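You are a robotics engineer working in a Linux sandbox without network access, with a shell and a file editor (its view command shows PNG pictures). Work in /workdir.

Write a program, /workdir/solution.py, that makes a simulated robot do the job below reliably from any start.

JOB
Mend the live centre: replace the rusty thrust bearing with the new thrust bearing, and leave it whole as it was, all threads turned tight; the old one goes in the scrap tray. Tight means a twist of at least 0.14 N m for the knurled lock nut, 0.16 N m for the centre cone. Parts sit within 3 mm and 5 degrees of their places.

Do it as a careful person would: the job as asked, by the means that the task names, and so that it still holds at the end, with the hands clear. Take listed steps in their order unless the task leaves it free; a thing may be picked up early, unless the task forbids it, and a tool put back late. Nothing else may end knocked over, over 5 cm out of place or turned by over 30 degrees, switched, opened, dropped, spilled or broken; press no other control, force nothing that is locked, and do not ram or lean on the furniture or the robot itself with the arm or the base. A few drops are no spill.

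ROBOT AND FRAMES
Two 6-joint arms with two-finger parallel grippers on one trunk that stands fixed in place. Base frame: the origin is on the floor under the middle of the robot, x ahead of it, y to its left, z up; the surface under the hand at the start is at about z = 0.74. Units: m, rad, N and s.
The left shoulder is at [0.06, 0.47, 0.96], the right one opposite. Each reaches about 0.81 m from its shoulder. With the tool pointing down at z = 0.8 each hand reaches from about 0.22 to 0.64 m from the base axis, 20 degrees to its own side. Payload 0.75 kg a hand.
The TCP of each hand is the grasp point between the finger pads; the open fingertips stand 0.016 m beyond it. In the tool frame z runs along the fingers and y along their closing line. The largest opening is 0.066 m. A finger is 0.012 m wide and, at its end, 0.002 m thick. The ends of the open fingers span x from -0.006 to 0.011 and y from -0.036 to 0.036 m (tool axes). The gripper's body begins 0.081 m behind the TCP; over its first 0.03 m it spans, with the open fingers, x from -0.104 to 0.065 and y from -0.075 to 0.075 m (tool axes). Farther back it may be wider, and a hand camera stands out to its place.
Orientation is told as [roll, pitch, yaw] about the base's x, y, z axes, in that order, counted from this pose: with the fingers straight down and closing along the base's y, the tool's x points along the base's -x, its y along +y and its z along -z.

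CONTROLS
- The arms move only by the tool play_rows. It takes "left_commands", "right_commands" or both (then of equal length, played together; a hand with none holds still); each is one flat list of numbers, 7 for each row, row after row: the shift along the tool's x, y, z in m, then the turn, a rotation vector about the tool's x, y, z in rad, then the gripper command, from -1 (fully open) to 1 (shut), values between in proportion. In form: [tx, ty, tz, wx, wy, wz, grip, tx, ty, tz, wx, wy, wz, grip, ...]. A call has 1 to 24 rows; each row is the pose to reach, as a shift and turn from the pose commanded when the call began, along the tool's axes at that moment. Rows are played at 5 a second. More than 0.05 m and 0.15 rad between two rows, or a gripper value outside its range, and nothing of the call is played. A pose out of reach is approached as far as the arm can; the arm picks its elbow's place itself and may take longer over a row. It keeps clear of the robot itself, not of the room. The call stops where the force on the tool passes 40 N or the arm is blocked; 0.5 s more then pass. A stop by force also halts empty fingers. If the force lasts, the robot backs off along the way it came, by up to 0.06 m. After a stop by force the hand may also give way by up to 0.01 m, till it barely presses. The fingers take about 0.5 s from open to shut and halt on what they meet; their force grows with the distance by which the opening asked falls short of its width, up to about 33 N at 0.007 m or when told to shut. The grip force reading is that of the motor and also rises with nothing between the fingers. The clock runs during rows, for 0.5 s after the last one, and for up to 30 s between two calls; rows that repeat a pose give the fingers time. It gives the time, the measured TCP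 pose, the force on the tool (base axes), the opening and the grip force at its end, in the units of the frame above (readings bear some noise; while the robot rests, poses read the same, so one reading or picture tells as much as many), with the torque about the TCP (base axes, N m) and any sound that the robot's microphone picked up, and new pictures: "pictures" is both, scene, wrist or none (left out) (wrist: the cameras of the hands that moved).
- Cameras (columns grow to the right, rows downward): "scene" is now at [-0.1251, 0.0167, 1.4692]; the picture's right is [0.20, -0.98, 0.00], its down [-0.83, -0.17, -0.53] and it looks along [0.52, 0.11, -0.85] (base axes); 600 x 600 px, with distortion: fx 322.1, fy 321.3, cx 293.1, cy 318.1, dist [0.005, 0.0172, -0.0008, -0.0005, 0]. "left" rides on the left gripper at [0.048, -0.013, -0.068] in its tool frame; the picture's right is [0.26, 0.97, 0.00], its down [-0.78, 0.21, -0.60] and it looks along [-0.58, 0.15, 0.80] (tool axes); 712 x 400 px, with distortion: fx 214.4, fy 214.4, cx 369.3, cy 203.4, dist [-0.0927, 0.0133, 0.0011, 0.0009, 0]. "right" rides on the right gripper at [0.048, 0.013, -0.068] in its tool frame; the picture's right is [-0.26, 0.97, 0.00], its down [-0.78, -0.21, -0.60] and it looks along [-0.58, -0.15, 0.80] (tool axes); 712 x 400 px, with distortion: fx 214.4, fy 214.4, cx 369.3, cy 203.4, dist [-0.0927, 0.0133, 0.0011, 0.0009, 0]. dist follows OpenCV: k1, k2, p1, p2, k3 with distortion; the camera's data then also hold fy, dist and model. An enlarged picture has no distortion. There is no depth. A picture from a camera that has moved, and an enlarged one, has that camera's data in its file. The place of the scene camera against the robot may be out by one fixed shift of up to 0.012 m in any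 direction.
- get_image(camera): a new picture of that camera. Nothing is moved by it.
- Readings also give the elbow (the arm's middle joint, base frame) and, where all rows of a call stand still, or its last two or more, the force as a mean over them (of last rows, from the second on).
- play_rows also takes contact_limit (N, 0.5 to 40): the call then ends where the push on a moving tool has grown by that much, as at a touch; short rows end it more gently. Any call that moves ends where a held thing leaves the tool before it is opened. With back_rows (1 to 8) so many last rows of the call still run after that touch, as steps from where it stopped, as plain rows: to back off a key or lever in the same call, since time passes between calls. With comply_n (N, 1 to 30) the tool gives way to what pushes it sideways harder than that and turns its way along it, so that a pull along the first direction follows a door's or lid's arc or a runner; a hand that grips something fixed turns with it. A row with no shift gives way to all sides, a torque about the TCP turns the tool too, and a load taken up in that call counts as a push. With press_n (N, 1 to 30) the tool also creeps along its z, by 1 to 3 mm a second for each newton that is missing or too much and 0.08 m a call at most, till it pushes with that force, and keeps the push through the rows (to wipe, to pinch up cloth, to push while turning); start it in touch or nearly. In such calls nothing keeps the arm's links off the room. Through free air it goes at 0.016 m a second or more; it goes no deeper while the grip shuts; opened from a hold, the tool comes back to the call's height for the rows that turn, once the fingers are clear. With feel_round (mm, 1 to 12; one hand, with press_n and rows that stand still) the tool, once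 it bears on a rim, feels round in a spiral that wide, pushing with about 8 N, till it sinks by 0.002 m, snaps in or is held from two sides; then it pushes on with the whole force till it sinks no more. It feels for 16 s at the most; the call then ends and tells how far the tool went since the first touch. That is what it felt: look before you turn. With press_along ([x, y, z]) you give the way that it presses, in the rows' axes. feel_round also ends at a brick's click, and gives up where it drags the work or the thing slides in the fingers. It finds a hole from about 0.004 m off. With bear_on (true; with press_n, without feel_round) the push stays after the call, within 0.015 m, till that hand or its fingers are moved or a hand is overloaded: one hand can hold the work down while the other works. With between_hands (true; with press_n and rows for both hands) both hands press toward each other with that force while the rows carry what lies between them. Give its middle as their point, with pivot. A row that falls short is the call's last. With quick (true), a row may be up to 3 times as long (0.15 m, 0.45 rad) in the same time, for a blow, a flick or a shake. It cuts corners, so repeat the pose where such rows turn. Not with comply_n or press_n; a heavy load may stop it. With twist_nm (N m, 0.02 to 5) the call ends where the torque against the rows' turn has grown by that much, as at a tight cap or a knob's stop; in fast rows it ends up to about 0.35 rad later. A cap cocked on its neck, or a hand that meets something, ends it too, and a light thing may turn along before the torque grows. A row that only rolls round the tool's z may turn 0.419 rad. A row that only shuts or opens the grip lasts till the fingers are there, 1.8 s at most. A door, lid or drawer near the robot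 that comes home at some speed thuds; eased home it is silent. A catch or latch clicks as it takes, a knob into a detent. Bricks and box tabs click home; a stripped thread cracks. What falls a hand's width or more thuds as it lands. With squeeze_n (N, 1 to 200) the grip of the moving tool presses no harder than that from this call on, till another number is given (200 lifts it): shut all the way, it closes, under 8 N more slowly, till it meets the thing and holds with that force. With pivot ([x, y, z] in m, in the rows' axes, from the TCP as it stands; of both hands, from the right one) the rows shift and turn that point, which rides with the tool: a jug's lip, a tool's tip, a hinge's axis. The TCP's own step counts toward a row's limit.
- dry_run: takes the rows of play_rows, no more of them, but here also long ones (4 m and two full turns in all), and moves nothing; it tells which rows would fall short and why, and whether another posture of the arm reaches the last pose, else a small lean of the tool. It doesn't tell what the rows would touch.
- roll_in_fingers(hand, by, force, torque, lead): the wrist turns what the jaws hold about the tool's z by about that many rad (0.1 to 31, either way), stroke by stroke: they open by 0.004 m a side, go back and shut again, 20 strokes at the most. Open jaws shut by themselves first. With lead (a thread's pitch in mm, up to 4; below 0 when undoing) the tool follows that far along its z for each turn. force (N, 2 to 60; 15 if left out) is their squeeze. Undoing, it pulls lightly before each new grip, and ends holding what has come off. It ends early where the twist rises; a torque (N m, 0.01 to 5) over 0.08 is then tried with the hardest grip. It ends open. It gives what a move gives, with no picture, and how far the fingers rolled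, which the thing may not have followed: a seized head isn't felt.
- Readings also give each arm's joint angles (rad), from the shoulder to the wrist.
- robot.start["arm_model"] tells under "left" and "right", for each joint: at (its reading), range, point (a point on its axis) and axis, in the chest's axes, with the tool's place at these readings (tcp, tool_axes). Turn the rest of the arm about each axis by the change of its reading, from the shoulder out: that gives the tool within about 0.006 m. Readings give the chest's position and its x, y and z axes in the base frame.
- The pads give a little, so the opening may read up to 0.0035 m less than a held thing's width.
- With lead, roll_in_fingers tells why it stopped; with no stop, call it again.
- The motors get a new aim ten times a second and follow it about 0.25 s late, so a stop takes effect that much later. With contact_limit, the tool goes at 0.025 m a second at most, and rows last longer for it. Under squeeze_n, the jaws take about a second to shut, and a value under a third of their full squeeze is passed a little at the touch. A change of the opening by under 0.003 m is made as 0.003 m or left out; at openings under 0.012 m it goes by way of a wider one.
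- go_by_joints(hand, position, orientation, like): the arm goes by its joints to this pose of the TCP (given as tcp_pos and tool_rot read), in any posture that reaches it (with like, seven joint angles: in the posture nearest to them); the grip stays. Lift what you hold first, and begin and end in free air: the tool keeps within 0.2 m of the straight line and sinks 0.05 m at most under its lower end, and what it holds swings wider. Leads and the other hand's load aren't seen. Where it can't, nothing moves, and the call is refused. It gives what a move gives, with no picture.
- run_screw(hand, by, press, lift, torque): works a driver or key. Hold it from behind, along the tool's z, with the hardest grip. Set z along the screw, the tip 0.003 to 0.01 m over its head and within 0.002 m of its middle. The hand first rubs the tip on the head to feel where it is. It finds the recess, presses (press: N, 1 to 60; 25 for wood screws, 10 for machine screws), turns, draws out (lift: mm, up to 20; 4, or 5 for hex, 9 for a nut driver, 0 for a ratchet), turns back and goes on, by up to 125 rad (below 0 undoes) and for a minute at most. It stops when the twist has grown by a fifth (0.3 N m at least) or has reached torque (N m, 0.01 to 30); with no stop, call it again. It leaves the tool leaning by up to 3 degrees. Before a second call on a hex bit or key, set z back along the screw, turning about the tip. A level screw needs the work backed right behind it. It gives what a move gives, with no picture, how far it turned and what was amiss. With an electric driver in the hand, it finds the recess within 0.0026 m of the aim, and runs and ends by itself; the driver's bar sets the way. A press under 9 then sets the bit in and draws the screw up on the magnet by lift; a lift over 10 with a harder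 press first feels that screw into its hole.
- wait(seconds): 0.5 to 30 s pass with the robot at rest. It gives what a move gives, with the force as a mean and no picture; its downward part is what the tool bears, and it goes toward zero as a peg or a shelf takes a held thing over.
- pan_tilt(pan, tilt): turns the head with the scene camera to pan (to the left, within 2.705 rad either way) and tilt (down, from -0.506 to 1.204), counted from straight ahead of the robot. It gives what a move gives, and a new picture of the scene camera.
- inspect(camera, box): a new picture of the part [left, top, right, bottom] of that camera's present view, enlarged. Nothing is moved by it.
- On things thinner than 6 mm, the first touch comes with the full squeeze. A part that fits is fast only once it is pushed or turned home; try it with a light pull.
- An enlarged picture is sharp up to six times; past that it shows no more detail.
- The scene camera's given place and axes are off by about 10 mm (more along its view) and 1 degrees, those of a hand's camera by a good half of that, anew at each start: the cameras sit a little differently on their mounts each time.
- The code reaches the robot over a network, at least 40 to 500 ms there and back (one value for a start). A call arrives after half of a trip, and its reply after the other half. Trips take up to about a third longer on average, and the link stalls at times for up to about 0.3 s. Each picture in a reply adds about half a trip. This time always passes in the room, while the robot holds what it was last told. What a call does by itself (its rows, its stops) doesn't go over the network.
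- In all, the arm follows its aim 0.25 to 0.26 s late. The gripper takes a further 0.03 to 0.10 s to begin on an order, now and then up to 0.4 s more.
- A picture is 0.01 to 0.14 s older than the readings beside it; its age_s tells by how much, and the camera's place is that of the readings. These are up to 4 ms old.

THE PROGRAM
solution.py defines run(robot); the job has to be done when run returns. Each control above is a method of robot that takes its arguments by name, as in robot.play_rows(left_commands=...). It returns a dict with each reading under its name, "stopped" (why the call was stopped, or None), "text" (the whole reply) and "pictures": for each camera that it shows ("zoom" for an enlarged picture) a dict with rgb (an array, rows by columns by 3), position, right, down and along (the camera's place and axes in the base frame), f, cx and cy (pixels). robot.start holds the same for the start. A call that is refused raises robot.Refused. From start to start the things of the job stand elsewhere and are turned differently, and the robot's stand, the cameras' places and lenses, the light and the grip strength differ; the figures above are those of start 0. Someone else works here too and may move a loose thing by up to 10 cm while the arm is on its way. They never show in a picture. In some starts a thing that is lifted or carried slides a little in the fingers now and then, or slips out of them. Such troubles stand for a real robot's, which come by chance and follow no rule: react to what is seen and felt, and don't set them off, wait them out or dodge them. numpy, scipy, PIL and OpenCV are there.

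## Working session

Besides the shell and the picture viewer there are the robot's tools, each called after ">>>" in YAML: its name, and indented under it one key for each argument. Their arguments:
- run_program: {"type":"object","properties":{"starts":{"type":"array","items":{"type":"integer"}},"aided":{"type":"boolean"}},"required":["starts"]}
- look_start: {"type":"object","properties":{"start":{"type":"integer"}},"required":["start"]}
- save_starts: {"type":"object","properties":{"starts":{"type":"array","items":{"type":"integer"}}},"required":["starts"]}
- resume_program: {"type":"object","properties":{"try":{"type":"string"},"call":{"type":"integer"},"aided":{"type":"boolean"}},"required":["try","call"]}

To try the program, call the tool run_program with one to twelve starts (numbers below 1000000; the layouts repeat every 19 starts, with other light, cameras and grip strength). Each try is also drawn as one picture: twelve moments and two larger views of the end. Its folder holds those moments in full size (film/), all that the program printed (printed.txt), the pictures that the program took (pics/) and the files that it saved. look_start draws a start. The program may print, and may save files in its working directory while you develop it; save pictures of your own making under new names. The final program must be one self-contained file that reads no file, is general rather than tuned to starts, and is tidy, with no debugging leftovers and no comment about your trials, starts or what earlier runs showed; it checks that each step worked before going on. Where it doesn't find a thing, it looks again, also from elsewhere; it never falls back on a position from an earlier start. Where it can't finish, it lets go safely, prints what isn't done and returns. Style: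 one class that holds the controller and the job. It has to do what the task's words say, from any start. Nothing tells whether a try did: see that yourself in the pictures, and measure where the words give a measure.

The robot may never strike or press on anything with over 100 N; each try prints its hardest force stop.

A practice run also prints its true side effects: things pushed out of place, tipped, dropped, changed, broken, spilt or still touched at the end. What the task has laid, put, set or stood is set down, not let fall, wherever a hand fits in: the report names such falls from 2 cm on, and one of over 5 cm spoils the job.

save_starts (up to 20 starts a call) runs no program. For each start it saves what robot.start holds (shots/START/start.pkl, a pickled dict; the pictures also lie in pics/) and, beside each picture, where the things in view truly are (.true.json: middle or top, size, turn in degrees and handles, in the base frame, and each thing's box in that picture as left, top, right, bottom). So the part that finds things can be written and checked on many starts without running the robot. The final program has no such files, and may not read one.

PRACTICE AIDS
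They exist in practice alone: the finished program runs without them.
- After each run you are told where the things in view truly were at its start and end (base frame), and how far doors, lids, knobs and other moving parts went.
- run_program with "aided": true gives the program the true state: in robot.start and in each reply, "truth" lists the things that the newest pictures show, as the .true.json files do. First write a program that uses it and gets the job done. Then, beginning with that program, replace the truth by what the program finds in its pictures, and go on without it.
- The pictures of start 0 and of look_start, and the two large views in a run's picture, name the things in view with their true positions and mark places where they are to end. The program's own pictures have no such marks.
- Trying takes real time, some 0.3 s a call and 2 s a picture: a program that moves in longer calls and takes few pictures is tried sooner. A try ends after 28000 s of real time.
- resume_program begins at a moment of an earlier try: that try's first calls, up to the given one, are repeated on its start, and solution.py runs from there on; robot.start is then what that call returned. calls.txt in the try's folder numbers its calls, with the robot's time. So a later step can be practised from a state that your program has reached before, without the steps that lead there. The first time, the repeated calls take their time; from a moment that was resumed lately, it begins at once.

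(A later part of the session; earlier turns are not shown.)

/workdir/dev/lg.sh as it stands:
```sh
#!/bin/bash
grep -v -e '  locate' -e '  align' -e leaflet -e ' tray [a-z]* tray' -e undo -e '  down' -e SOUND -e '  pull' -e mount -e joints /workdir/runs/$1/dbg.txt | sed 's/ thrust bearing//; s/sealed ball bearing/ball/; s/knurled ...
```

```bash
cd /workdir; for s in 10 5 1; do echo == $s; dev/lg.sh 030_start$s | grep -e DROP -e BACK -e LOST -e '^[0-9]* pick' -e '^[0-9]* put' | grep -v 'pick \[' ; done; dev/lg.sh 030_start5 | sed -n '/DROP cone/,/STEP regain cone 1/p'; dev/lg.sh 030_start5 | sed -n '/DROP nut/,/STEP regain nut 2/p' | head -50
```

```text
== 10
130 DROP cone [0.014, 0.209, 0.066] 90
219 DROP nut [0.587, 0.197, 0.747] 180
230 pick left nut [0.5873 0.198 0.74 ] [0. 0. 0.] yaw 5.89 lean 0.1 gap 0.012 cost 0.42 
249 put left nut [0.4396 0.2488 0.744 ] yaw 5.50 lean 0.1 gap 0.013 cost 0.65 
260 BACK nut [0.432, 0.25, 0.751] 180
285 DROP ball [0.521, 0.176, 0.745] 180
297 pick left ball [0.5242 0.1779 0.74 ] [0. 0. 0.] yaw 4.84 lean 0.0 gap 0.012 cost 0.35 
311 put left ball [0.4384 0.3631 0.744 ] yaw 5.50 lean 0.0 gap 0.010 cost 0.79 
321 BACK ball [0.434, 0.362, 0.749] 180
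348 DROP spacer [0.52, 0.244, 0.751] 0
361 pick left spacer [0.5224 0.2458 0.744 ] [0. 0. 0.] yaw 4.71 lean 0.0 gap 0.013 cost 0.33 
377 put left spacer [0.5235 0.2499 0.744 ] yaw 5.50 lean 0.0 gap 0.012 cost 0.71 
386 BACK spacer [0.518, 0.249, 0.751] 0
417 DROP rusty [0.441, -0.134, 0.761] 127
473 LOST rusty the step failed again and again
== 5
87 DROP cone [0.448, 0.332, 0.764] 103
169 LOST cone the step failed again and again
232 DROP nut [0.387, 0.438, 0.758] 90
250 pick left nut [0.3833 0.4379 0.744 ] [-0.2276 1.5041 0. ] yaw 0.15 lean -0.5 gap 0.008 cost 0.95 
255 pick left nut [0.3938 0.4233 0.744 ] [-0.0506 1.5199 0. ] yaw 0.03 lean -0.5 gap 0.006 cost 0.99 
281 pick left nut [0.3827 0.4373 0.744 ] [-0.2276 1.5043 0. ] yaw 0.15 lean -0.5 gap 0.008 cost 1.54 
306 pick left nut [0.3819 0.4373 0.744 ] [-0.2833 1.5281 0. ] yaw 0.18 lean -0.5 gap 0.008 cost 2.16 
393 LOST nut the step failed again and again
422 DROP ball [0.359, 0.396, 0.749] 0
447 pick left ball [0.3559 0.3966 0.744 ] [0. 0. 0.] yaw 0.52 lean 0.0 gap 0.021 cost 0.08 
461 put left ball [0.2805 0.3509 0.744 ] yaw 0.79 lean 0.0 gap 0.010 cost 0.74 
470 BACK ball [0.286, 0.352, 0.749] 0
498 DROP spacer [0.285, 0.46, 0.751] 0
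518 pick left spacer [0.282 0.4605 0.744 ] [0. 0. 0.] yaw 5.63 lean -0.1 gap 0.017 cost 0.28 
532 put left spacer [0.2822 0.4651 0.744 ] yaw 5.50 lean -0.1 gap 0.015 cost 0.64 
541 BACK spacer [0.286, 0.465, 0.751] 0
568 DROP rusty [0.319, 0.091, 0.747] 180
589 pick left rusty [0.3145 0.0915 0.74 ] [0. 0. 0.] yaw 4.71 lean -0.2 gap 0.015 cost 0.45 
610 put left rusty [0.3656 0.3502 0.744 ] yaw 0.65 lean -0.2 gap 0.010 cost 0.81 
625 BACK rusty [0.368, 0.349, 0.751] 180
== 1
86 DROP cone [0.438, 0.541, 0.77] 115
190 LOST cone the step failed again and again
256 DROP nut [0.553, 0.513, 0.756] 37
340 LOST nut the step failed again and again
361 DROP ball [0.507, 0.363, 0.749] 0
380 pick left ball [0.5107 0.37 0.744 ] [0. 0. 0.] yaw 4.58 lean 0.0 gap 0.004 cost 0.60 
395 put left ball [0.4267 0.4043 0.744 ] yaw 0.65 lean 0.0 gap 0.012 cost 0.77 
406 BACK ball [0.427, 0.396, 0.749] 0
428 DROP spacer [0.524, 0.326, 0.747] 180
496 pick left spacer [0.5277 0.3325 0.74 ] [0. 0. 0.] yaw 4.58 lean 0.0 gap 0.005 cost 0.59 
511 put left spacer [0.51 0.3929 0.744 ] yaw 6.15 lean 0.0 gap 0.011 cost 0.78 
521 BACK spacer [0.51, 0.384, 0.751] 180
543 DROP rusty [0.458, -0.004, 0.756] 90
564 pick right rusty [0.4597 0.0021 0.74 ] [-0.8043 1.3186 0. ] yaw 0.55 lean 0.2 gap 0.003 cost 1.51 
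580 put right rusty [0.28 0.2 0.74] yaw 4.58 lean -0.8 gap 0.007 cost 1.29 
590 pick left rusty [0.2808 0.2078 0.74 ] [0. 0. 0.] yaw 5.37 lean 0.0 gap 0.036 cost 0.00 
610 put left rusty [0.4425 0.5183 0.744 ] yaw 0.79 lean 0.0 gap 0.008 cost 0.93 
628 BACK rusty [0.443, 0.499, 0.751] 0
87 DROP cone [0.448, 0.332, 0.764] 103
90 see scene new [0.262 0.0018 0.74 ] score 0.54 warm -0.04 tilt 0 TRUE z 0.7395 tilt 0 err [-0.3 0.6 0.5]
90 STEP regain cone 0 t 140 real 111
93 see scene cone [0.4567 0.3287 0.7366] score 0.20 warm -0.05 tilt 90 TRUE z 0.7120 tilt 103 err [13.4 -3.5 -6.1]
94 see scene cone [0.4531 0.3274 0.7405] score 0.21 warm -0.05 tilt 91 TRUE z 0.7120 tilt 103 err [ 9.8 -4.8 -1.9]
95 see scene cone [0.4261 0.3466 0.7439] score 0.17 warm -0.13 tilt 87 TRUE z 0.7120 tilt 103 err [-17.2 14.4 3.9]
96 see scene cone [0.257 0.4697 0.741 ] score 0.14 warm -0.21 tilt 92 TRUE z 0.7120 tilt 103 err [-186.3 137.5 -0.2]
97 see scene cone [0.2357 0.4355 0.744 ] score 0.14 warm -0.19 tilt 0 TRUE z 0.7120 tilt 103 err [-207.6 103.3 32. ]
98 see scene cone [0.2919 0.3245 0.7455] score 0.18 warm -0.23 tilt 90 TRUE z 0.7120 tilt 103 err [-151.4 -7.7 2.8]
103 see left cone [0.3233 0.1877 0.78 ] score 0.29 warm -0.08 tilt 0 TRUE z 0.7120 tilt 103 err [-120.1 -144.5 68. ]
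104 see left cone [0.4329 0.3218 0.7376] score 0.19 warm -0.01 tilt 91 TRUE z 0.7120 tilt 103 err [-10.4 -10.4 -4.6]
105 see left cone [0.2936 0.4677 0.7405] score 0.21 warm -0.14 tilt 93 TRUE z 0.7120 tilt 103 err [-149.7 135.5 0. ]
106 see left cone [0.4323 0.3215 0.7387] score 0.19 warm -0.01 tilt 91 TRUE z 0.7120 tilt 103 err [-11.1 -10.7 -3.4]
107 see left cone [ 0.3751 -0.099 0.746 ] score 0.22 warm 1.43 tilt 90 TRUE z 0.7120 tilt 103 err [ -68.2 -431.2 3. ]
108 see left cone [0.3111 0.2012 0.78 ] score 0.31 warm 0.08 tilt 0 TRUE z 0.7120 tilt 103 err [-132.2 -131. 68. ]
108 PRINT Trouble: there is no way to reach the part.
108 STEP regain cone 1 t 155 real 149
232 DROP nut [0.387, 0.438, 0.758] 90
235 see scene new [0.2619 0.0016 0.74 ] score 0.54 warm -0.04 tilt 0 TRUE z 0.7395 tilt 0 err [-0.4 0.4 0.5]
236 see scene cone [0.317 0.2062 0.7764] score 0.14 warm -0.06 tilt 95 TRUE z 0.7120 tilt 103 err [-126.3 -126. 38.2]
237 see scene cone [0.4534 0.3292 0.7366] score 0.23 warm -0.05 tilt 93 TRUE z 0.7120 tilt 103 err [10. -3. -4.2]
238 see scene cone [0.4533 0.3277 0.7384] score 0.21 warm -0.05 tilt 91 TRUE z 0.7120 tilt 103 err [10. -4.5 -3.4]
239 see scene cone [0.4035 0.3659 0.7384] score 0.16 warm -0.22 tilt 86 TRUE z 0.7120 tilt 103 err [-39.9 33.7 -1.5]
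240 see scene cone [0.2687 0.4649 0.7435] score 0.14 warm -0.20 tilt 89 TRUE z 0.7120 tilt 103 err [-174.7 132.7 1.6]
241 see scene cone [0.256 0.4325 0.7404] score 0.18 warm -0.22 tilt 87 TRUE z 0.7120 tilt 103 err [-187.4 100.3 0.3]
242 see scene cone [0.369 0.3865 0.7429] score 0.17 warm -0.22 tilt 88 TRUE z 0.7120 tilt 103 err [-74.4 54.3 1.4]
242 STEP regain nut 0 t 357 real 343
245 see scene nut [0.3833 0.4379 0.7446] score 0.48 warm -0.08 tilt 87 TRUE z 0.7505 tilt 90 err [ 0.9 -0.3 0.1]
246 see scene nut [0.3868 0.4391 0.7403] score 0.38 warm -0.07 tilt 118 TRUE z 0.7505 tilt 90 err [ 4.4 0.9 -2.5]
247 see scene nut [0.2463 0.4882 0.7409] score 0.24 warm -0.21 tilt 102 TRUE z 0.7505 tilt 90 err [-136. 50. -2.6]
248 see scene nut [0.3881 0.3165 0.7392] score 0.25 warm -0.22 tilt 101 TRUE z 0.7505 tilt 90 err [ 5.7 -121.7 -4.4]
249 see scene nut [0.4284 0.3456 0.74 ] score 0.19 warm -0.05 tilt 0 TRUE z 0.7505 tilt 90 err [ 46. -92.7 -10.5]
250 see scene nut [0.4086 0.3598 0.7387] score 0.25 warm -0.18 tilt 93 TRUE z 0.7505 tilt 90 err [ 26.3 -78.4 -5.7]
250 pick left nut [0.3833 0.4379 0.744 ] [-0.2276 1.5041 0. ] yaw 0.15 lean -0.5 gap 0.008 cost 0.95 
255 see left nut [0.3938 0.4233 0.7451] score 0.31 warm -0.20 tilt 87 TRUE z 0.7505 tilt 90 err [ 11.5 -14.9 0.6]
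255 pick left nut [0.3938 0.4233 0.744 ] [-0.0506 1.5199 0. ] yaw 0.03 lean -0.5 gap 0.006 cost 0.99 
261 see left nut [0.3929 0.439 0.7543] score 0.26 warm -0.19 tilt 92 TRUE z 0.7505 tilt 90 err [10.5 0.8 9.7]
261 PRINT Trouble: the nut is not where it was.
261 STEP regain nut 1 t 392 real 362
266 see scene new [0.262 0.0018 0.74 ] score 0.54 warm -0.04 tilt 0 TRUE z 0.7395 tilt 0 err [-0.3 0.6 0.5]
267 see scene cone [0.3198 0.2075 0.7804] score 0.14 warm -0.06 tilt 92 TRUE z 0.7120 tilt 103 err [-123.6 -124.7 38.8]
268 see scene cone [0.4536 0.3257 0.743 ] score 0.19 warm -0.05 tilt 89 TRUE z 0.7120 tilt 103 err [10.3 -6.5 0.8]
269 see scene cone [0.4541 0.3291 0.7379] score 0.23 warm -0.05 tilt 92 TRUE z 0.7120 tilt 103 err [10.8 -3.1 -3.8]
270 see scene cone [0.2553 0.4309 0.7444] score 0.15 warm -0.22 tilt 89 TRUE z 0.7120 tilt 103 err [-188. 98.7 1.9]
271 see scene cone [0.2761 0.4709 0.7423] score 0.17 warm -0.20 tilt 88 TRUE z 0.7120 tilt 103 err [-167.2 138.7 1.2]
272 see scene cone [0.3695 0.427 0.7446] score 0.22 warm -0.21 tilt 92 TRUE z 0.7120 tilt 103 err [-73.8 94.8 3.3]
273 see scene cone [0.4149 0.3513 0.7407] score 0.16 warm -0.04 tilt 96 TRUE z 0.7120 tilt 103 err [-28.4 19.1 3.1]
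276 see scene nut [0.3827 0.4373 0.7453] score 0.49 warm -0.08 tilt 87 TRUE z 0.7505 tilt 90 err [ 0.3 -0.9 0.9]
277 see scene nut [0.3878 0.441 0.74 ] score 0.45 warm -0.08 tilt 130 TRUE z 0.7505 tilt 90 err [ 5.4 2.8 -3.1]
278 see scene nut [0.2437 0.4857 0.7438] score 0.26 warm -0.19 tilt 111 TRUE z 0.7505 tilt 90 err [-138.7 47.4 0.8]
279 see scene nut [0.4229 0.3681 0.7413] score 0.27 warm -0.08 tilt 112 TRUE z 0.7505 tilt 90 err [ 40.6 -70.1 -1.7]
280 see scene nut [0.3858 0.3145 0.7418] score 0.27 warm -0.21 tilt 103 TRUE z 0.7505 tilt 90 err [ 3.4 -123.7 -1.7]
281 see scene nut [0.4758 0.3368 0.7365] score 0.13 warm 0.00 tilt 22 TRUE z 0.7505 tilt 90 err [ 93.4 -101.4 -9.6]
281 pick left nut [0.3827 0.4373 0.744 ] [-0.2276 1.5043 0. ] yaw 0.15 lean -0.5 gap 0.008 cost 1.54 
286 see left nut [0.3905 0.4254 0.7446] score 0.25 warm -0.11 tilt 101 TRUE z 0.7505 tilt 90 err [ 8.2 -12.8 1.1]
286 PRINT Trouble: the nut is not where it was.
286 STEP regain nut 2 t 423 real 399
```

```bash
cd /workdir; ls dev; wc -l dev/core.py dev/core_026.py; cat /tmp/ed.py; cat dev/mk.sh; ls runs 2>/dev/null | tail -20; ls
```

```text
base.py
calls.py
cam.py
core.py
core_021.py
core_026.py
core_old.py
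e1.py
e10.py
e11.py
e12.py
e13.py
e14.py
e2.py
e3.py
e4.py
e5.py
e6.py
e7.py
e8.py
e9.py
fr.py
hooks.py
kin.py
lg.sh
mk.sh
mont.py
off.py
res.py
rims.py
t1.py
x1.py
x2.py
x3.py
x4.py
x5.py
  1485 dev/core.py
  1323 dev/core_026.py
  2808 total
p='/workdir/dev/core.py'; s=open(p).read()
def rep(a,b,n=1):
    global s
    assert s.count(a)==n,(s.count(a),a)
    s=s.replace(a,b)
def between(a,b,new):
    global s
    i=s.index(a); k=s.index(b,i); s=s[:i]+new+s[k:]
def done(): open(p,'w').write(s)
#!/bin/bash
cat /workdir/dev/core.py /workdir/dev/hooks.py $1 > /workdir/solution.py
026_start9
027_start12
028_start12
028_start14
028_start3
029_start0
029_start1
029_start10
029_start11
029_start13
029_start15
029_start2
029_start3
029_start4
029_start5
029_start8
029_start9
030_start1
030_start10
030_start5
dev
pics
runs
shots
solution.py
start0
```

```bash
cd /workdir; sed -n 1,520p dev/core.py
```

```text
"""Replace the thrust bearing of a live centre.

The left arm works at the spindle; the right arm fetches and carries what lies beyond its reach. The arms read their
poses only roughly, so the hand cameras are calibrated on the fingers and on the screws of the base plate, and every
close approach is steered by them.
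"""
import itertools
from collections import namedtuple
from functools import partial
from types import SimpleNamespace

import cv2
import numpy as np
from scipy import ndimage
from scipy.optimize import least_squares
from scipy.spatial.transform import Rotation

UP = np.array([0.0, 0.0, 1.0])
NO_TILT = np.zeros(3)
FINGERS_DOWN = np.diag([-1.0, 1.0, -1.0])

# The robot.
SHOULDERS = {'left': np.array([0.06, 0.47, 0.96]), 'right': np.array([0.06, -0.47, 0.96])}
PARKED = {'left': np.array([0.3, 0.5, 1.07]), 'right': np.array([0.3, -0.4, 1.07])}
JOINTS = [0, 1, 3, 4, 5, 6]
ARM_LENGTH = 0.606
HAND_LENGTH = 0.2
REACH = 0.588
WRIST_TURN = 2.75
FULL_OPENING = 0.066
FINGERTIP = 0.016
MOUNT_SPREAD = np.array([0.006] * 3 + [0.008] * 3)
PLAY_SPREAD = np.array([0.003, 0.0015, 0.0015, 0.005, 0.005, 0.005])
SLACK = np.array([0.003, 0.013, 0.009, 0.002, 0.004, 0.005])
HOP = np.array([0.005, -0.012, -0.016, 0.004, 0.028, 0.008])
# Boxes round the hand, in the tool frame: x from, x to, half width, z from, z to, share of the opening in the width.
HAND_BOXES = np.array([[-0.006, 0.011, 0.006, 0.006, 0.016, 0.5], [-0.011, 0.013, 0.012, -0.006, 0.006, 0.5],
                       [-0.014, 0.015, 0.016, -0.015, -0.006, 0.5], [-0.02, 0.02, 0.025, -0.035, -0.015, 0.5],
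                       [-0.03, 0.03, 0.035, -0.081, -0.035, 0.5], [0.03, 0.068, 0.03, -0.1, -0.055, 0],
                       [-0.035, 0.035, 0.075, -0.111, -0.081, 0], [-0.104, -0.03, 0.025, -0.14, -0.081, 0],
                       [-0.055, 0.055, 0.055, -0.25, -0.111, 0]])
DECK_EDGE = np.array([0.175, 0, 0.815])
SMALL_LEANS = (0, 0.1, -0.1, 0.2, -0.2)
LEANS = np.arange(-10, 11) / 10
# Where the hands look over the bench from: hand, x, y and yaw.
LOOKOUTS = (('left', 0.32, 0.28, -0.3), ('left', 0.4, 0.16, -1.0), ('left', 0.44, 0.2, -2.8), ('left', 0.42, 0.14, 1.4),
            ('right', 0.32, -0.14, 0.3), ('right', 0.42, -0.12, 2.4))
# Where a hand looks at the plate from to be calibrated: outward, leftward, height, turn of the wrist and lean.
VIEWPOINTS = ((0, -0.025, 0.985, 0.7, 0), (-0.015, 0.01, 0.975, -0.3, 0), (0.015, 0.02, 0.97, -1.5, 0),
              (-0.05, 0, 0.965, 0, 0.25), (0.025, -0.035, 0.97, 1.6, 0), (0.01, -0.02, 0.96, 0.5, 0))

# The bench. Sizes are lengths along x, y and z.
TABLE = 0.74
TRAY_FLOOR = 0.744
SPINDLE_TOP = 0.88
WORK_AREA = ((0.2, 0.72), (-0.3, 0.62))
PLATE_SIZE = np.array([0.1, 0.13, 0.011])
BLOCK_SIZE = np.array([0.06, 0.06, 0.04])
SCREWS = np.array([[x, y, 0.015] for x in (-0.038, 0.038) for y in (-0.053, 0.053)])
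LEAFLET = np.array([[0, -0.21, 0], [0, 0.21, 0], [0.16, 0.21, 0.265], [0.16, -0.21, 0.265]])
Tray = namedtuple('Tray', 'name size tint inset rows')
PARTS_TRAY = Tray('parts tray', (0.17, 0.2, 0.012), (-3, 6, -3), 0.043, 2)
SCRAP_TRAY = Tray('scrap tray', (0.12, 0.1, 0.03), (2.2, -1.1, -1.1), 0.038, 3)
PLATE_TINT = (-7, 0, 7)

# Turned parts. point: length of the conical top; seat: height of the underside when fitted; thread: how far it screws
# down; hold: height of the TCP over the underside; warmth: range of log(red / blue); rims: radius and height of edges.
Part = namedtuple('Part', 'name radius bore height point seat thread tight hold weight warmth rims')
PITCH = 0.0015
LOOSENING = 0.6
SEATED = 0.0037
GOOD_FIT, FAIR_FIT = 0.28, 0.23
THRUST_RIMS = ((0.0158, 0.015), (0.0077, 0.0146), (0.016, 0.001), (0.0073, 0.002))
NEW = Part('new thrust bearing', 0.016, 0.0073, 0.015, 0, 0.8235, 0, 0, 0.0185, 0, (-0.45, 0.35), THRUST_RIMS)
RUSTY = Part('rusty thrust bearing', 0.016, 0.0073, 0.015, 0, 0.8235, 0, 0, 0.0185, 0, (0.35, 3), THRUST_RIMS)
SPACER = Part('brass spacer', 0.0115, 0.0073, 0.014, 0, 0.8385, 0, 0, 0.0195, 0, (0.3, 3),
              ((0.0115, 0.0136), (0.0076, 0.0138), (0.0115, 0.001), (0.0073, 0.002)))
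BALL = Part('sealed ball bearing', 0.016, 0.0073, 0.011, 0, 0.8525, 0, 0, 0.018, 0, (-3, -0.3),
            ((0.0159, 0.0107), (0.014, 0.0106), (0.0099, 0.011), (0.0077, 0.0106), (0.016, 0.0005), (0.0074, 0.0014)))
NUT = Part('knurled lock nut', 0.0132, 0.0054, 0.015, 0, 0.8635, 0.009, 0.14, 0.0195, 0, (-0.45, 0.45),
           ((0.0132, 0.015), (0.0054, 0.0142), (0.0137, 0.004), (0.0058, 0.001)))
CONE = Part('centre cone', 0.0209, 0, 0.104, 0.032, 0.813, 0.005, 0.16, 0.036, 5, (-0.6, 0.6),
            ((0.0207, 0.0004), (0.0207, 0.0415), (0.0209, 0.0718)))


def turn(vector):
    return cv2.Rodrigues(np.asarray(vector, float))[0]


def turn_vector(matrix):
    return Rotation.from_matrix(matrix).as_rotvec()


def frame(position=(0, 0, 0), axes=np.eye(3)):
    pose = np.eye(4)
    pose[:3, :3], pose[:3, 3] = axes, position
    return pose


def on_table(x, y, yaw=0.0):
    return frame([x, y, TABLE], turn(UP * yaw))


def nudge(pose, twist):
    """The pose shifted, and turned about its own origin, along the outer axes."""
    return frame(pose[:3, 3] + twist[:3], turn(twist[3:]) @ pose[:3, :3])


def raised(pose, height):
    return frame(pose[:3, 3] + UP * height, pose[:3, :3])


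def apply(pose, points):
    return np.asarray(points) @ pose[:3, :3].T + pose[:3, 3]


def inverse(pose):
    return frame(-pose[:3, 3] @ pose[:3, :3], pose[:3, :3].T)


def upright(position, yaw=0.0, lean=0.0):
    """A tool pose with level closing line; a positive lean points the fingers away from the camera's side."""
    return frame(position, turn(UP * yaw) @ turn([0, -lean, 0]) @ FINGERS_DOWN)


def middle_height(part, tilt):
    """How high a part's middle is over its lowest point when it is tilted by this rotation vector."""
    angle = np.linalg.norm(tilt)
    return part.radius * np.sin(angle) + part.height / 2 * abs(np.cos(angle))


def lying(part, place, tilt):
    """The pose of a tilted part that rests at the height of place, with its middle over it."""
    return frame(place + UP * middle_height(part, tilt), turn(tilt)) @ frame(-UP * part.height / 2)


def place_and_tilt(part, pose):
    """The reverse of lying; a ring is taken to be alike on both faces."""
    axis = pose[:3, 2] * (-1 if part.bore and pose[2, 2] < 0 else 1)
    tilt = turn(UP * bearing((0, 0), axis)) @ [0, np.arccos(np.clip(axis[2], -1, 1)), 0]
    return apply(pose, UP * part.height / 2) - UP * middle_height(part, tilt), tilt


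def likely_tilts(part):
    """The ways in which a fallen part may lie: upright, on its side or, if a ring, propped on an edge."""
    kinds = [(0.45, 8, 2 * np.pi), (np.pi / 2, 8, np.pi)] if part.bore else [(np.pi / 2, 30, 2 * np.pi)]
    return [NO_TILT] + [turn(UP * arc * index / count) @ [0, angle, 0] for angle, count, arc in kinds for index in range(count)]


def grasp_pose(part, place, yaw, lean=0.0, off_axis=0.003, tilt=NO_TILT):
    """The tool's pose with the ends of the pads, off_axis along the tool's x, on the axis of a part at place."""
    height = middle_height(part, tilt) if tilt.any() else part.hold - 0.012
    return upright(place + UP * (height + 0.004 * abs(lean)), yaw, lean) @ frame([-off_axis, 0, -0.012])


def righting_lean(part, tilt, yaw, lean):
    """The tool's lean at which a tilted part, gripped with this yaw and lean, stands upright."""
    lean = lean + tilt @ turn(UP * yaw)[:, 1]
    return (lean + np.pi / 2) % np.pi - np.pi / 2 if part.bore else lean


def stretch(hand, tool):
    """The distance from the shoulder to the wrist."""
    return np.linalg.norm(apply(tool, -HAND_LENGTH * UP) - SHOULDERS[hand])


def wrist_joints(hand, tool):
    """The roll of the forearm, the bend of the wrist and its turn (anticlockwise from above) at a pose."""
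    wrist, length = apply(tool, -HAND_LENGTH * UP) - SHOULDERS[hand], stretch(hand, tool)
    droop = np.arccos(min(length / ARM_LENGTH, 1)) - np.arcsin(wrist[2] / length)
    forearm = turn(UP * bearing((0, 0), wrist)) @ turn([0, droop, 0])
    bent = forearm.T @ tool[:3, :3] @ FINGERS_DOWN @ turn([0, np.pi / 2, 0])
    return np.arctan2(bent[1, 0], -bent[2, 0]), np.arccos(bent[0, 0]), -np.arctan2(bent[0, 1], bent[0, 2])


def apart(one, other):
    """The level distance."""
    return np.linalg.norm((np.asarray(one) - other)[..., :2], axis=-1)


def within(pose, size, place):
    """Whether a place lies over a rectangle."""
    return bool((np.abs(apply(inverse(pose), place)[:2]) < np.array(size[:2]) / 2).all())


def bearing(origin, target):
    return np.arctan2(target[1] - origin[1], target[0] - origin[0])


def grid(*ticks):
    return np.stack(np.meshgrid(*ticks, indexing='ij'), -1).reshape(-1, len(ticks))


def box_corners(size):
    return grid([-0.5, 0.5], [-0.5, 0.5], [0, 1]) * size


def box_walls(size):
    corners = np.array([[-0.5, -0.5, 0], [-0.5, 0.5, 0], [0.5, 0.5, 0], [0.5, -0.5, 0]]) * size
    rim = polygon(corners, 0.005)[0]
    return np.concatenate([rim + UP * height for height in np.arange(size[2], 0, -0.008)])


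def circle(radius, height=0.0):
    angles = np.arange(16) * np.pi / 8
    return np.c_[radius * np.cos(angles), radius * np.sin(angles), np.full(16, height)]


def cylinder(radius, height):
    return np.concatenate([circle(radius, level) for level in np.linspace(0, height, int(height / 0.008) + 2)])


def polygon(corners, spacing):
    """Points along a closed polygon, and its direction at each."""
    points, tangents = [], []
    for start, end in zip(corners, np.roll(corners, -1, axis=0)):
        length = np.linalg.norm(end - start)
        shares = np.arange(0, 1, spacing / length)
        points.append(start + np.outer(shares, end - start))
        tangents.append(np.tile((end - start) / length, (len(shares), 1)))
    return np.concatenate(points), np.concatenate(tangents)


def clearance(tool, opening, points):
    """The least distance between the hand and the points, or between its body and the table."""
    local = apply(inverse(tool), points)[:, None]
    x_from, x_to, half, z_from, z_to, share = HAND_BOXES.T
    low, high = np.c_[x_from, -half - share * opening, z_from], np.c_[x_to, half + share * opening, z_to]
    table = apply(tool, np.r_[np.c_[x_from, 0 * half, z_to][4:], high[4:]])[:, 2].min() - TABLE - 0.005
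    return np.linalg.norm(np.maximum(np.maximum(low - local, local - high), 0), axis=2).min(initial=table)


def camera_pose(picture):
    u, _, v = np.linalg.svd(np.array([picture['right'], picture['down'], picture['along']]).T)
    return frame(picture['position'], u @ v)


def project(view, points, pose=None):
    local = apply(inverse(view.pose if pose is None else pose), points)
    return local[..., :2] / np.maximum(local[..., 2:], 1e-3) * view.f + view.centre


def sample(image, pixels):
    flat = pixels.reshape(-1, 2)
    out = [ndimage.map_coordinates(layer, flat.T[::-1], order=1, cval=np.nan)
           for layer in np.atleast_3d(image).transpose(2, 0, 1)]
    return np.stack(out, -1).reshape(pixels.shape[:-1] + image.shape[2:])


def log_colours(rgb):
    return np.log(rgb.astype(np.float32) + 14)


def normals(view, points, tangents, pose=None):
    pixels = project(view, points, pose)
    along = project(view, points + 1e-4 * tangents, pose) - pixels
    along /= np.linalg.norm(along, axis=-1, keepdims=True) + 1e-12
    return pixels, along[..., ::-1] * [-1, 1]


def top_view(view, centre, half, step):
    """The picture laid onto the level plane through centre; columns run along x, rows along y."""
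    ticks = np.arange(-int(half / step), int(half / step) + 1) * step
    points = np.stack(np.meshgrid(ticks, ticks, [0.0]), -1)[:, :, 0] + centre
    pixels = project(view, points).astype(np.float32)
    return cv2.remap(view.rgb, pixels, None, cv2.INTER_CUBIC), points


def part_outline(part, stem, eye):
    """Points and directions of the edges of a part that are seen from eye, past a stem that runs through its bore."""
    facing = np.arctan2(eye[1], eye[0])
    points, tangents = [], []
    for radius, height in part.rims:
        angles = facing + np.linspace(-np.pi, np.pi, int(16 + radius * 1500), endpoint=False)
        points.append(np.c_[radius * np.cos(angles), radius * np.sin(angles), np.full_like(angles, height)])
        tangents.append(np.c_[-np.sin(angles), np.cos(angles), 0 * angles])
    heights = np.arange(0.003, part.height - part.point - 0.001, 0.004)
    for side in (-1, 1):
        angle = facing + side * np.arccos(min(part.radius / np.hypot(*eye[:2]), 1))
        points.append(np.outer(heights, UP) + part.radius * np.array([np.cos(angle), np.sin(angle), 0]))
        tangents.append(np.tile(UP, (len(heights), 1)))
        if part.point and abs(slant := part.radius / part.point * (part.height - eye[2]) / np.hypot(*eye[:2])) < 1:
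            angle = facing + side * np.arccos(slant)
            flank = np.array([part.radius * np.cos(angle), part.radius * np.sin(angle), -part.point])
            points.append(UP * part.height + np.outer(np.linspace(0.1, 0.9, 10), flank))
            tangents.append(np.tile(flank / np.linalg.norm(flank), (10, 1)))
    points, tangents = np.concatenate(points), np.concatenate(tangents)
    rays = (eye - points) / np.linalg.norm(eye - points, axis=1, keepdims=True)
    path = points + rays * np.geomspace(0.001, 0.08, 30)[:, None, None]
    radius, height = np.hypot(path[..., 0], path[..., 1]), path[..., 2]
    wall = part.radius * np.minimum(1, (part.height - height) / (part.point + 1e-6))
    hidden = ((radius < wall - 0.0005) & (radius > part.bore + 0.0003) & (height > 0)).any(0)
    hidden |= ((radius < part.bore - 0.0003) & (height < stem)).any(0)
    return points[~hidden], tangents[~hidden]


def edge_field(view, blur):
    """Products of the colour gradients, scaled so that faint and strong edges count much alike."""
    blur = round(blur, 1)
    if blur not in view.fields:
        level = cv2.GaussianBlur(log_colours(view.rgb), (0, 0), blur)
        down, right = (blur * slope for slope in np.gradient(level, axis=(0, 1)))
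        field = np.dstack([(right * right).mean(2), (right * down).mean(2), (down * down).mean(2)])
        size = 2 * int(1.5 * blur + 1) + 1
        strongest = cv2.blur(cv2.dilate(np.sqrt(field[..., 0] + field[..., 2]), np.ones((size, size))), (size, size))
        view.fields[blur] = field * (view.mask / (strongest + 0.02) ** 2)[..., None]
    return view.fields[blur]


def fit_outline(view, outline, size, pose, span, step, finest, all_round=False):
    """The pose within span (a twist) at which an outline best meets the picture's edges, and its score.

    With all_round, edges that run only one way, like those of a tray's wall, count for little.
    """
    lever = np.r_[1, 1, 1, [size] * 3]
    free = np.asarray(span) > 0
    pixel = np.linalg.norm(view.pose[:3, 3] - pose[:3, 3]) / view.f
    step = max(step, 1.3 * pixel)
    counts = np.ceil(np.asarray(span) * lever / step).astype(int)
    while True:
        twists = grid(*[np.arange(-count, count + 1) for count in counts]) * step / lever
        points, tangents = outline(apply(inverse(pose), view.pose[:3, 3]))
        points = apply(pose, points)
        x, y = np.float32(normals(view, points, tangents @ pose[:3, :3].T)[1].T)
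        ways = np.c_[x * x - y * y, 2 * x * y]
        pivot, units = points.mean(0), np.eye(3)[:, None]
        moves = np.float32(np.r_[units + 0 * points, np.cross(units, points - pivot)] @ view.pose[:3, :3]).transpose(2, 0, 1)
        local = np.float32(apply(inverse(view.pose), points)).T[:, None]
        edges = edge_field(view, max(0.55 * step / pixel, 0.9))
        scores = []
        for some in np.array_split(np.float32(twists), len(twists) // 1000 + 1):
            moved = local + some @ moves
            pixels = moved[:2] / np.maximum(moved[2], 1e-3) * np.float32(view.f) + np.float32(view.centre)[:, None, None]
            field = cv2.remap(edges, *pixels, cv2.INTER_LINEAR)
            across = field[..., 0] * (x * x) + field[..., 1] * (2 * x * y) + field[..., 2] * (y * y)
            support = np.sqrt(np.abs(across)) - np.sqrt(np.abs(field[..., 0] + field[..., 2] - across))
            scores.extend(support.mean(1) - all_round * np.linalg.norm(support @ (ways - ways.mean(0)), axis=1) / len(x))
        best = twists[np.argmax(scores)]
        pose = nudge(pose, np.r_[best[:3] + np.cross(best[3:], pose[:3, 3] - pivot), best[3:]])
        if step < finest:
            return pose, float(max(scores))
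        step, counts = step / 2, 3 * free if free.sum() < 4 else 2 * free


def fit_part(view, part, pose, span, stem=0.0, step=0.001, finest=0.0002, all_round=False):
    outline = partial(part_outline, part, stem)
    return fit_outline(view, outline, 0.6 * part.height + 0.006, pose, span, step, finest, all_round)


def fit_tilts(view, part, place, span):
    """Rough poses and scores, best first, of a part that rests within span of place in each of its likely ways."""
    fits = [fit_part(view, part, lying(part, place, tilt), [*span, 0, 0, 0], step=0.002, finest=1, all_round=True)
            for tilt in likely_tilts(part)]
    return sorted(fits, key=lambda fit: -fit[1])


def fit_fallen(view, part, place, span):
    """The pose and score of a part that rests within span of place, and may be tilted."""
    flat, score = fit_part(view, part, frame(place), [*span, 0, 0, 0])
    fits = [(flat, score + 0.04)]
    tilting = 0.0035 / (0.6 * part.height + 0.006)
    for pose, _ in fit_tilts(view, part, place, span)[:4]:
        local = SimpleNamespace(**dict(vars(view), pose=inverse(pose) @ view.pose))
        found, _ = fit_part(local, part, np.eye(4), [0.002] * 3 + [tilting] * 2 + [0], step=0.002, finest=0.0003, all_round=True)
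        if (pose @ found)[2, 2] < 0.99:
            fits.append(fit_part(view, part, pose @ found, np.zeros(6)))
    return max(fits, key=lambda fit: fit[1])


def finger_outline(opening):
    """Points and directions of the fingertips' edges as a hand camera sees them, in the tool frame."""
    points, tangents = [], []
    for side in (-1, 1):
        near = np.array([0.0084, side * opening / 2, FINGERTIP])
        far = np.array([-0.0017, side * opening / 2, FINGERTIP])
        outer = near + [0, side * 0.0015, 0]
        for start, end in ((outer + 0.014 * np.array([0.195, side * 0.451, -1]), outer), (near, far),
                           (far, far + 0.014 * np.array([-0.361, side * 0.101, -1]))):
            points += [start + share * (end - start) for share in np.linspace(0.12, 0.88, 9)]
            tangents += [side * (end - start) / np.linalg.norm(end - start)] * 9
    return np.array(points), np.array(tangents)


def screw_heads(view, centre, half):
    """Places, on the level of centre, of whole bright screw heads with a dark socket."""
    step = 0.0003
    image, points = top_view(view, centre, half, step)
    grey = cv2.GaussianBlur(image.astype(np.float32).mean(2), (0, 0), 1.2)
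    level = np.log(grey + 12)
    ring = np.zeros((23, 23), np.uint8)
    cv2.circle(ring, (11, 11), 10, 1)
    response = cv2.GaussianBlur(cv2.erode(level, ring) - level, (0, 0), 1.0)
    rows, columns = np.nonzero((response == cv2.dilate(response, np.ones((15, 15)))) & (response > 0.3))
    y, x = np.mgrid[-15:16, -15:16]
    radius = np.hypot(x, y)
    heads = []
    for place in np.c_[columns, rows].astype(float):
        for _ in range(3):
            patch = cv2.getRectSubPix(grey, (31, 31), tuple(place))
            rim = patch[(radius > 9.5) & (radius < 12.5)]
            dark, bright = patch[radius < 2].mean(), np.median(rim)
            weight = np.clip((0.65 - (patch - dark) / max(bright - dark, 1)) / 0.4, 0, 1) * (radius < 10) + 1e-9
            place += [(weight * x).sum() / weight.sum(), (weight * y).sum() / weight.sum()]
        if np.percentile(rim, 3) > dark + 0.62 * (bright - dark) and 25 < weight.sum() < 200:
            heads.append(points[0, 0] + np.r_[place * step, 0])
    return np.reshape(heads, (-1, 3))


def pair_screws(heads, plate, slack, tolerance):
    """The plate's screws that were seen, and their heads, for a plate that lies within slack of the given pose."""
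    expected = apply(plate, SCREWS)
    best = (0, 0, [], [])
    for head, screw in itertools.product(heads, expected):
        if apart(head, screw) < slack:
            gaps = apart(expected[:, None] + head - screw, heads)
            which = np.nonzero(gaps.min(1) < tolerance)[0]
            if (len(which), -apart(head, screw)) > best[:2]:
                best = (len(which), -apart(head, screw), which, gaps.argmin(1)[which])
    return SCREWS[best[2]], heads[best[3]]


class LiveCentreRepair:
    """Steers the robot through the job. A step that fails raises RuntimeError."""

    def __init__(self, robot):
        self.robot = robot
        self.state = robot.start
        self.model = robot.start['arm_model']
        self.lenses, self.white = {}, {}
        for camera, picture in robot.start['pictures'].items():
            self.lenses[camera] = dict(picture, size=picture['rgb'].shape[1::-1], rgb=None)
            colours = log_colours(picture['rgb'][picture['rgb'].mean(2) > np.median(picture['rgb'])])
            self.white[camera] = np.median(colours - colours[:, 1:2], axis=0)
        self.reading = {hand: self.read_pose(hand) for hand in SHOULDERS}
        self.command = dict(self.reading)
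        self.nominal_mount = {hand: inverse(self.reading[hand]) @ camera_pose(self.lenses[hand]) for hand in SHOULDERS}
        self.mount_error, self.joint_error, self.play, self.side = (
            {hand: np.zeros(6) for hand in SHOULDERS} for _ in range(4))
        self.grip = dict.fromkeys(SHOULDERS, -1.0)
        self.calibrated = set()
        self.scene_error = np.zeros(6)
        self.plate = self.leaflet = None
        self.trays = {}
        self.bare_spots = []
        self.first_view = None
        self.places = {}
        self.tilts = {}
        self.misses = []
        self.held = None

    # ------------------------------------------------------------------ the arms' model

    def call(self, control, **arguments):
        try:
            reply = getattr(self.robot, control)(**arguments)
        except self.robot.Refused as refusal:
            raise RuntimeError(f'{control} was refused: {refusal}') from refusal
        if 'left_tcp_pos' in reply:
            self.state = reply
            self.reading = {hand: self.read_pose(hand) for hand in SHOULDERS}
        return reply

    def read_pose(self, hand):
        axes = Rotation.from_euler('xyz', self.state[hand + '_tool_rot']).as_matrix() @ FINGERS_DOWN
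        return frame(self.state[hand + '_tcp_pos'], axes)

    def jacobian(self, hand):
        model, angles = self.model[hand], self.state[hand + '_joint angles']
        chain = frame(self.state['chest position'], np.array(self.state['chest axes']).T)
        columns = []
        for joint in JOINTS:
            axis, point = np.array(model['axis'][joint]), np.array(model['point'][joint])
            direction = chain[:3, :3] @ axis
            columns.append(np.r_[np.cross(direction, self.reading[hand][:3, 3] - apply(chain, point)), direction])
            rotation = turn(axis * (angles[joint] - model['at'][joint]))
            chain = chain @ frame(point - rotation @ point, rotation)
        return np.array(columns).T

    def tool(self, hand):
        """Best estimate of where the tool truly is."""
        return nudge(self.reading[hand], self.jacobian(hand) @ (self.joint_error[hand] + self.play[hand]))

    def mount(self, hand, error=None):
        return nudge(self.nominal_mount[hand], self.mount_error[hand] if error is None else error)

    def opening(self, hand):
        return self.state[hand + '_gripper_width']

    def wrist_angle(self, hand):
        """How far the wrist is turned from its middle; positive is anticlockwise seen from above."""
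        return self.state[hand + '_joint angles'][-1] * (1 if hand == 'left' else -1)

    # ------------------------------------------------------------------ cameras

    def look(self, camera, points, margin=8):
        """An enlarged picture that holds the given points."""
        lens = self.lenses[camera]
        if camera == 'scene':
            pose = nudge(camera_pose(lens), self.scene_error)
        else:
            pose = self.tool(camera) @ self.mount(camera)
        local = apply(inverse(pose), points)
        flat = np.clip(local[:, :2] / np.maximum(local[:, 2:], 1e-3), -2, 2)
        radius = np.minimum((flat ** 2).sum(1, keepdims=True), 4)
        k1, k2 = lens.get('dist', (0, 0))[:2]
        pixels = flat * (1 + k1 * radius + k2 * radius ** 2) * lens['f'] + [lens['cx'], lens['cy']]
        size = np.array(lens['size'])
        half = np.minimum(np.maximum(np.ptp(pixels, axis=0) / 2 + margin, size / 12), size / 2)
        middle = np.clip((pixels.min(0) + pixels.max(0)) / 2, half, size - half)
        box = [int(round(value)) for value in (*(middle - half), *(middle + half))]
        picture = self.call('inspect', camera=camera, box=box)['pictures']['zoom']
        view = SimpleNamespace(camera=camera, rgb=picture['rgb'], f=picture['f'], fields={}, mask=1,
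                               centre=np.array([picture['cx'], picture['cy']]))
        if camera == 'scene':
            view.reading = camera_pose(picture)
            view.pose = nudge(view.reading, self.scene_error)
        else:
            view.reading = self.reading[camera] = camera_pose(picture) @ inverse(self.nominal_mount[camera])
            view.jacobian = self.jacobian(camera)
            view.pose = self.tool(camera) @ self.mount(camera)
```

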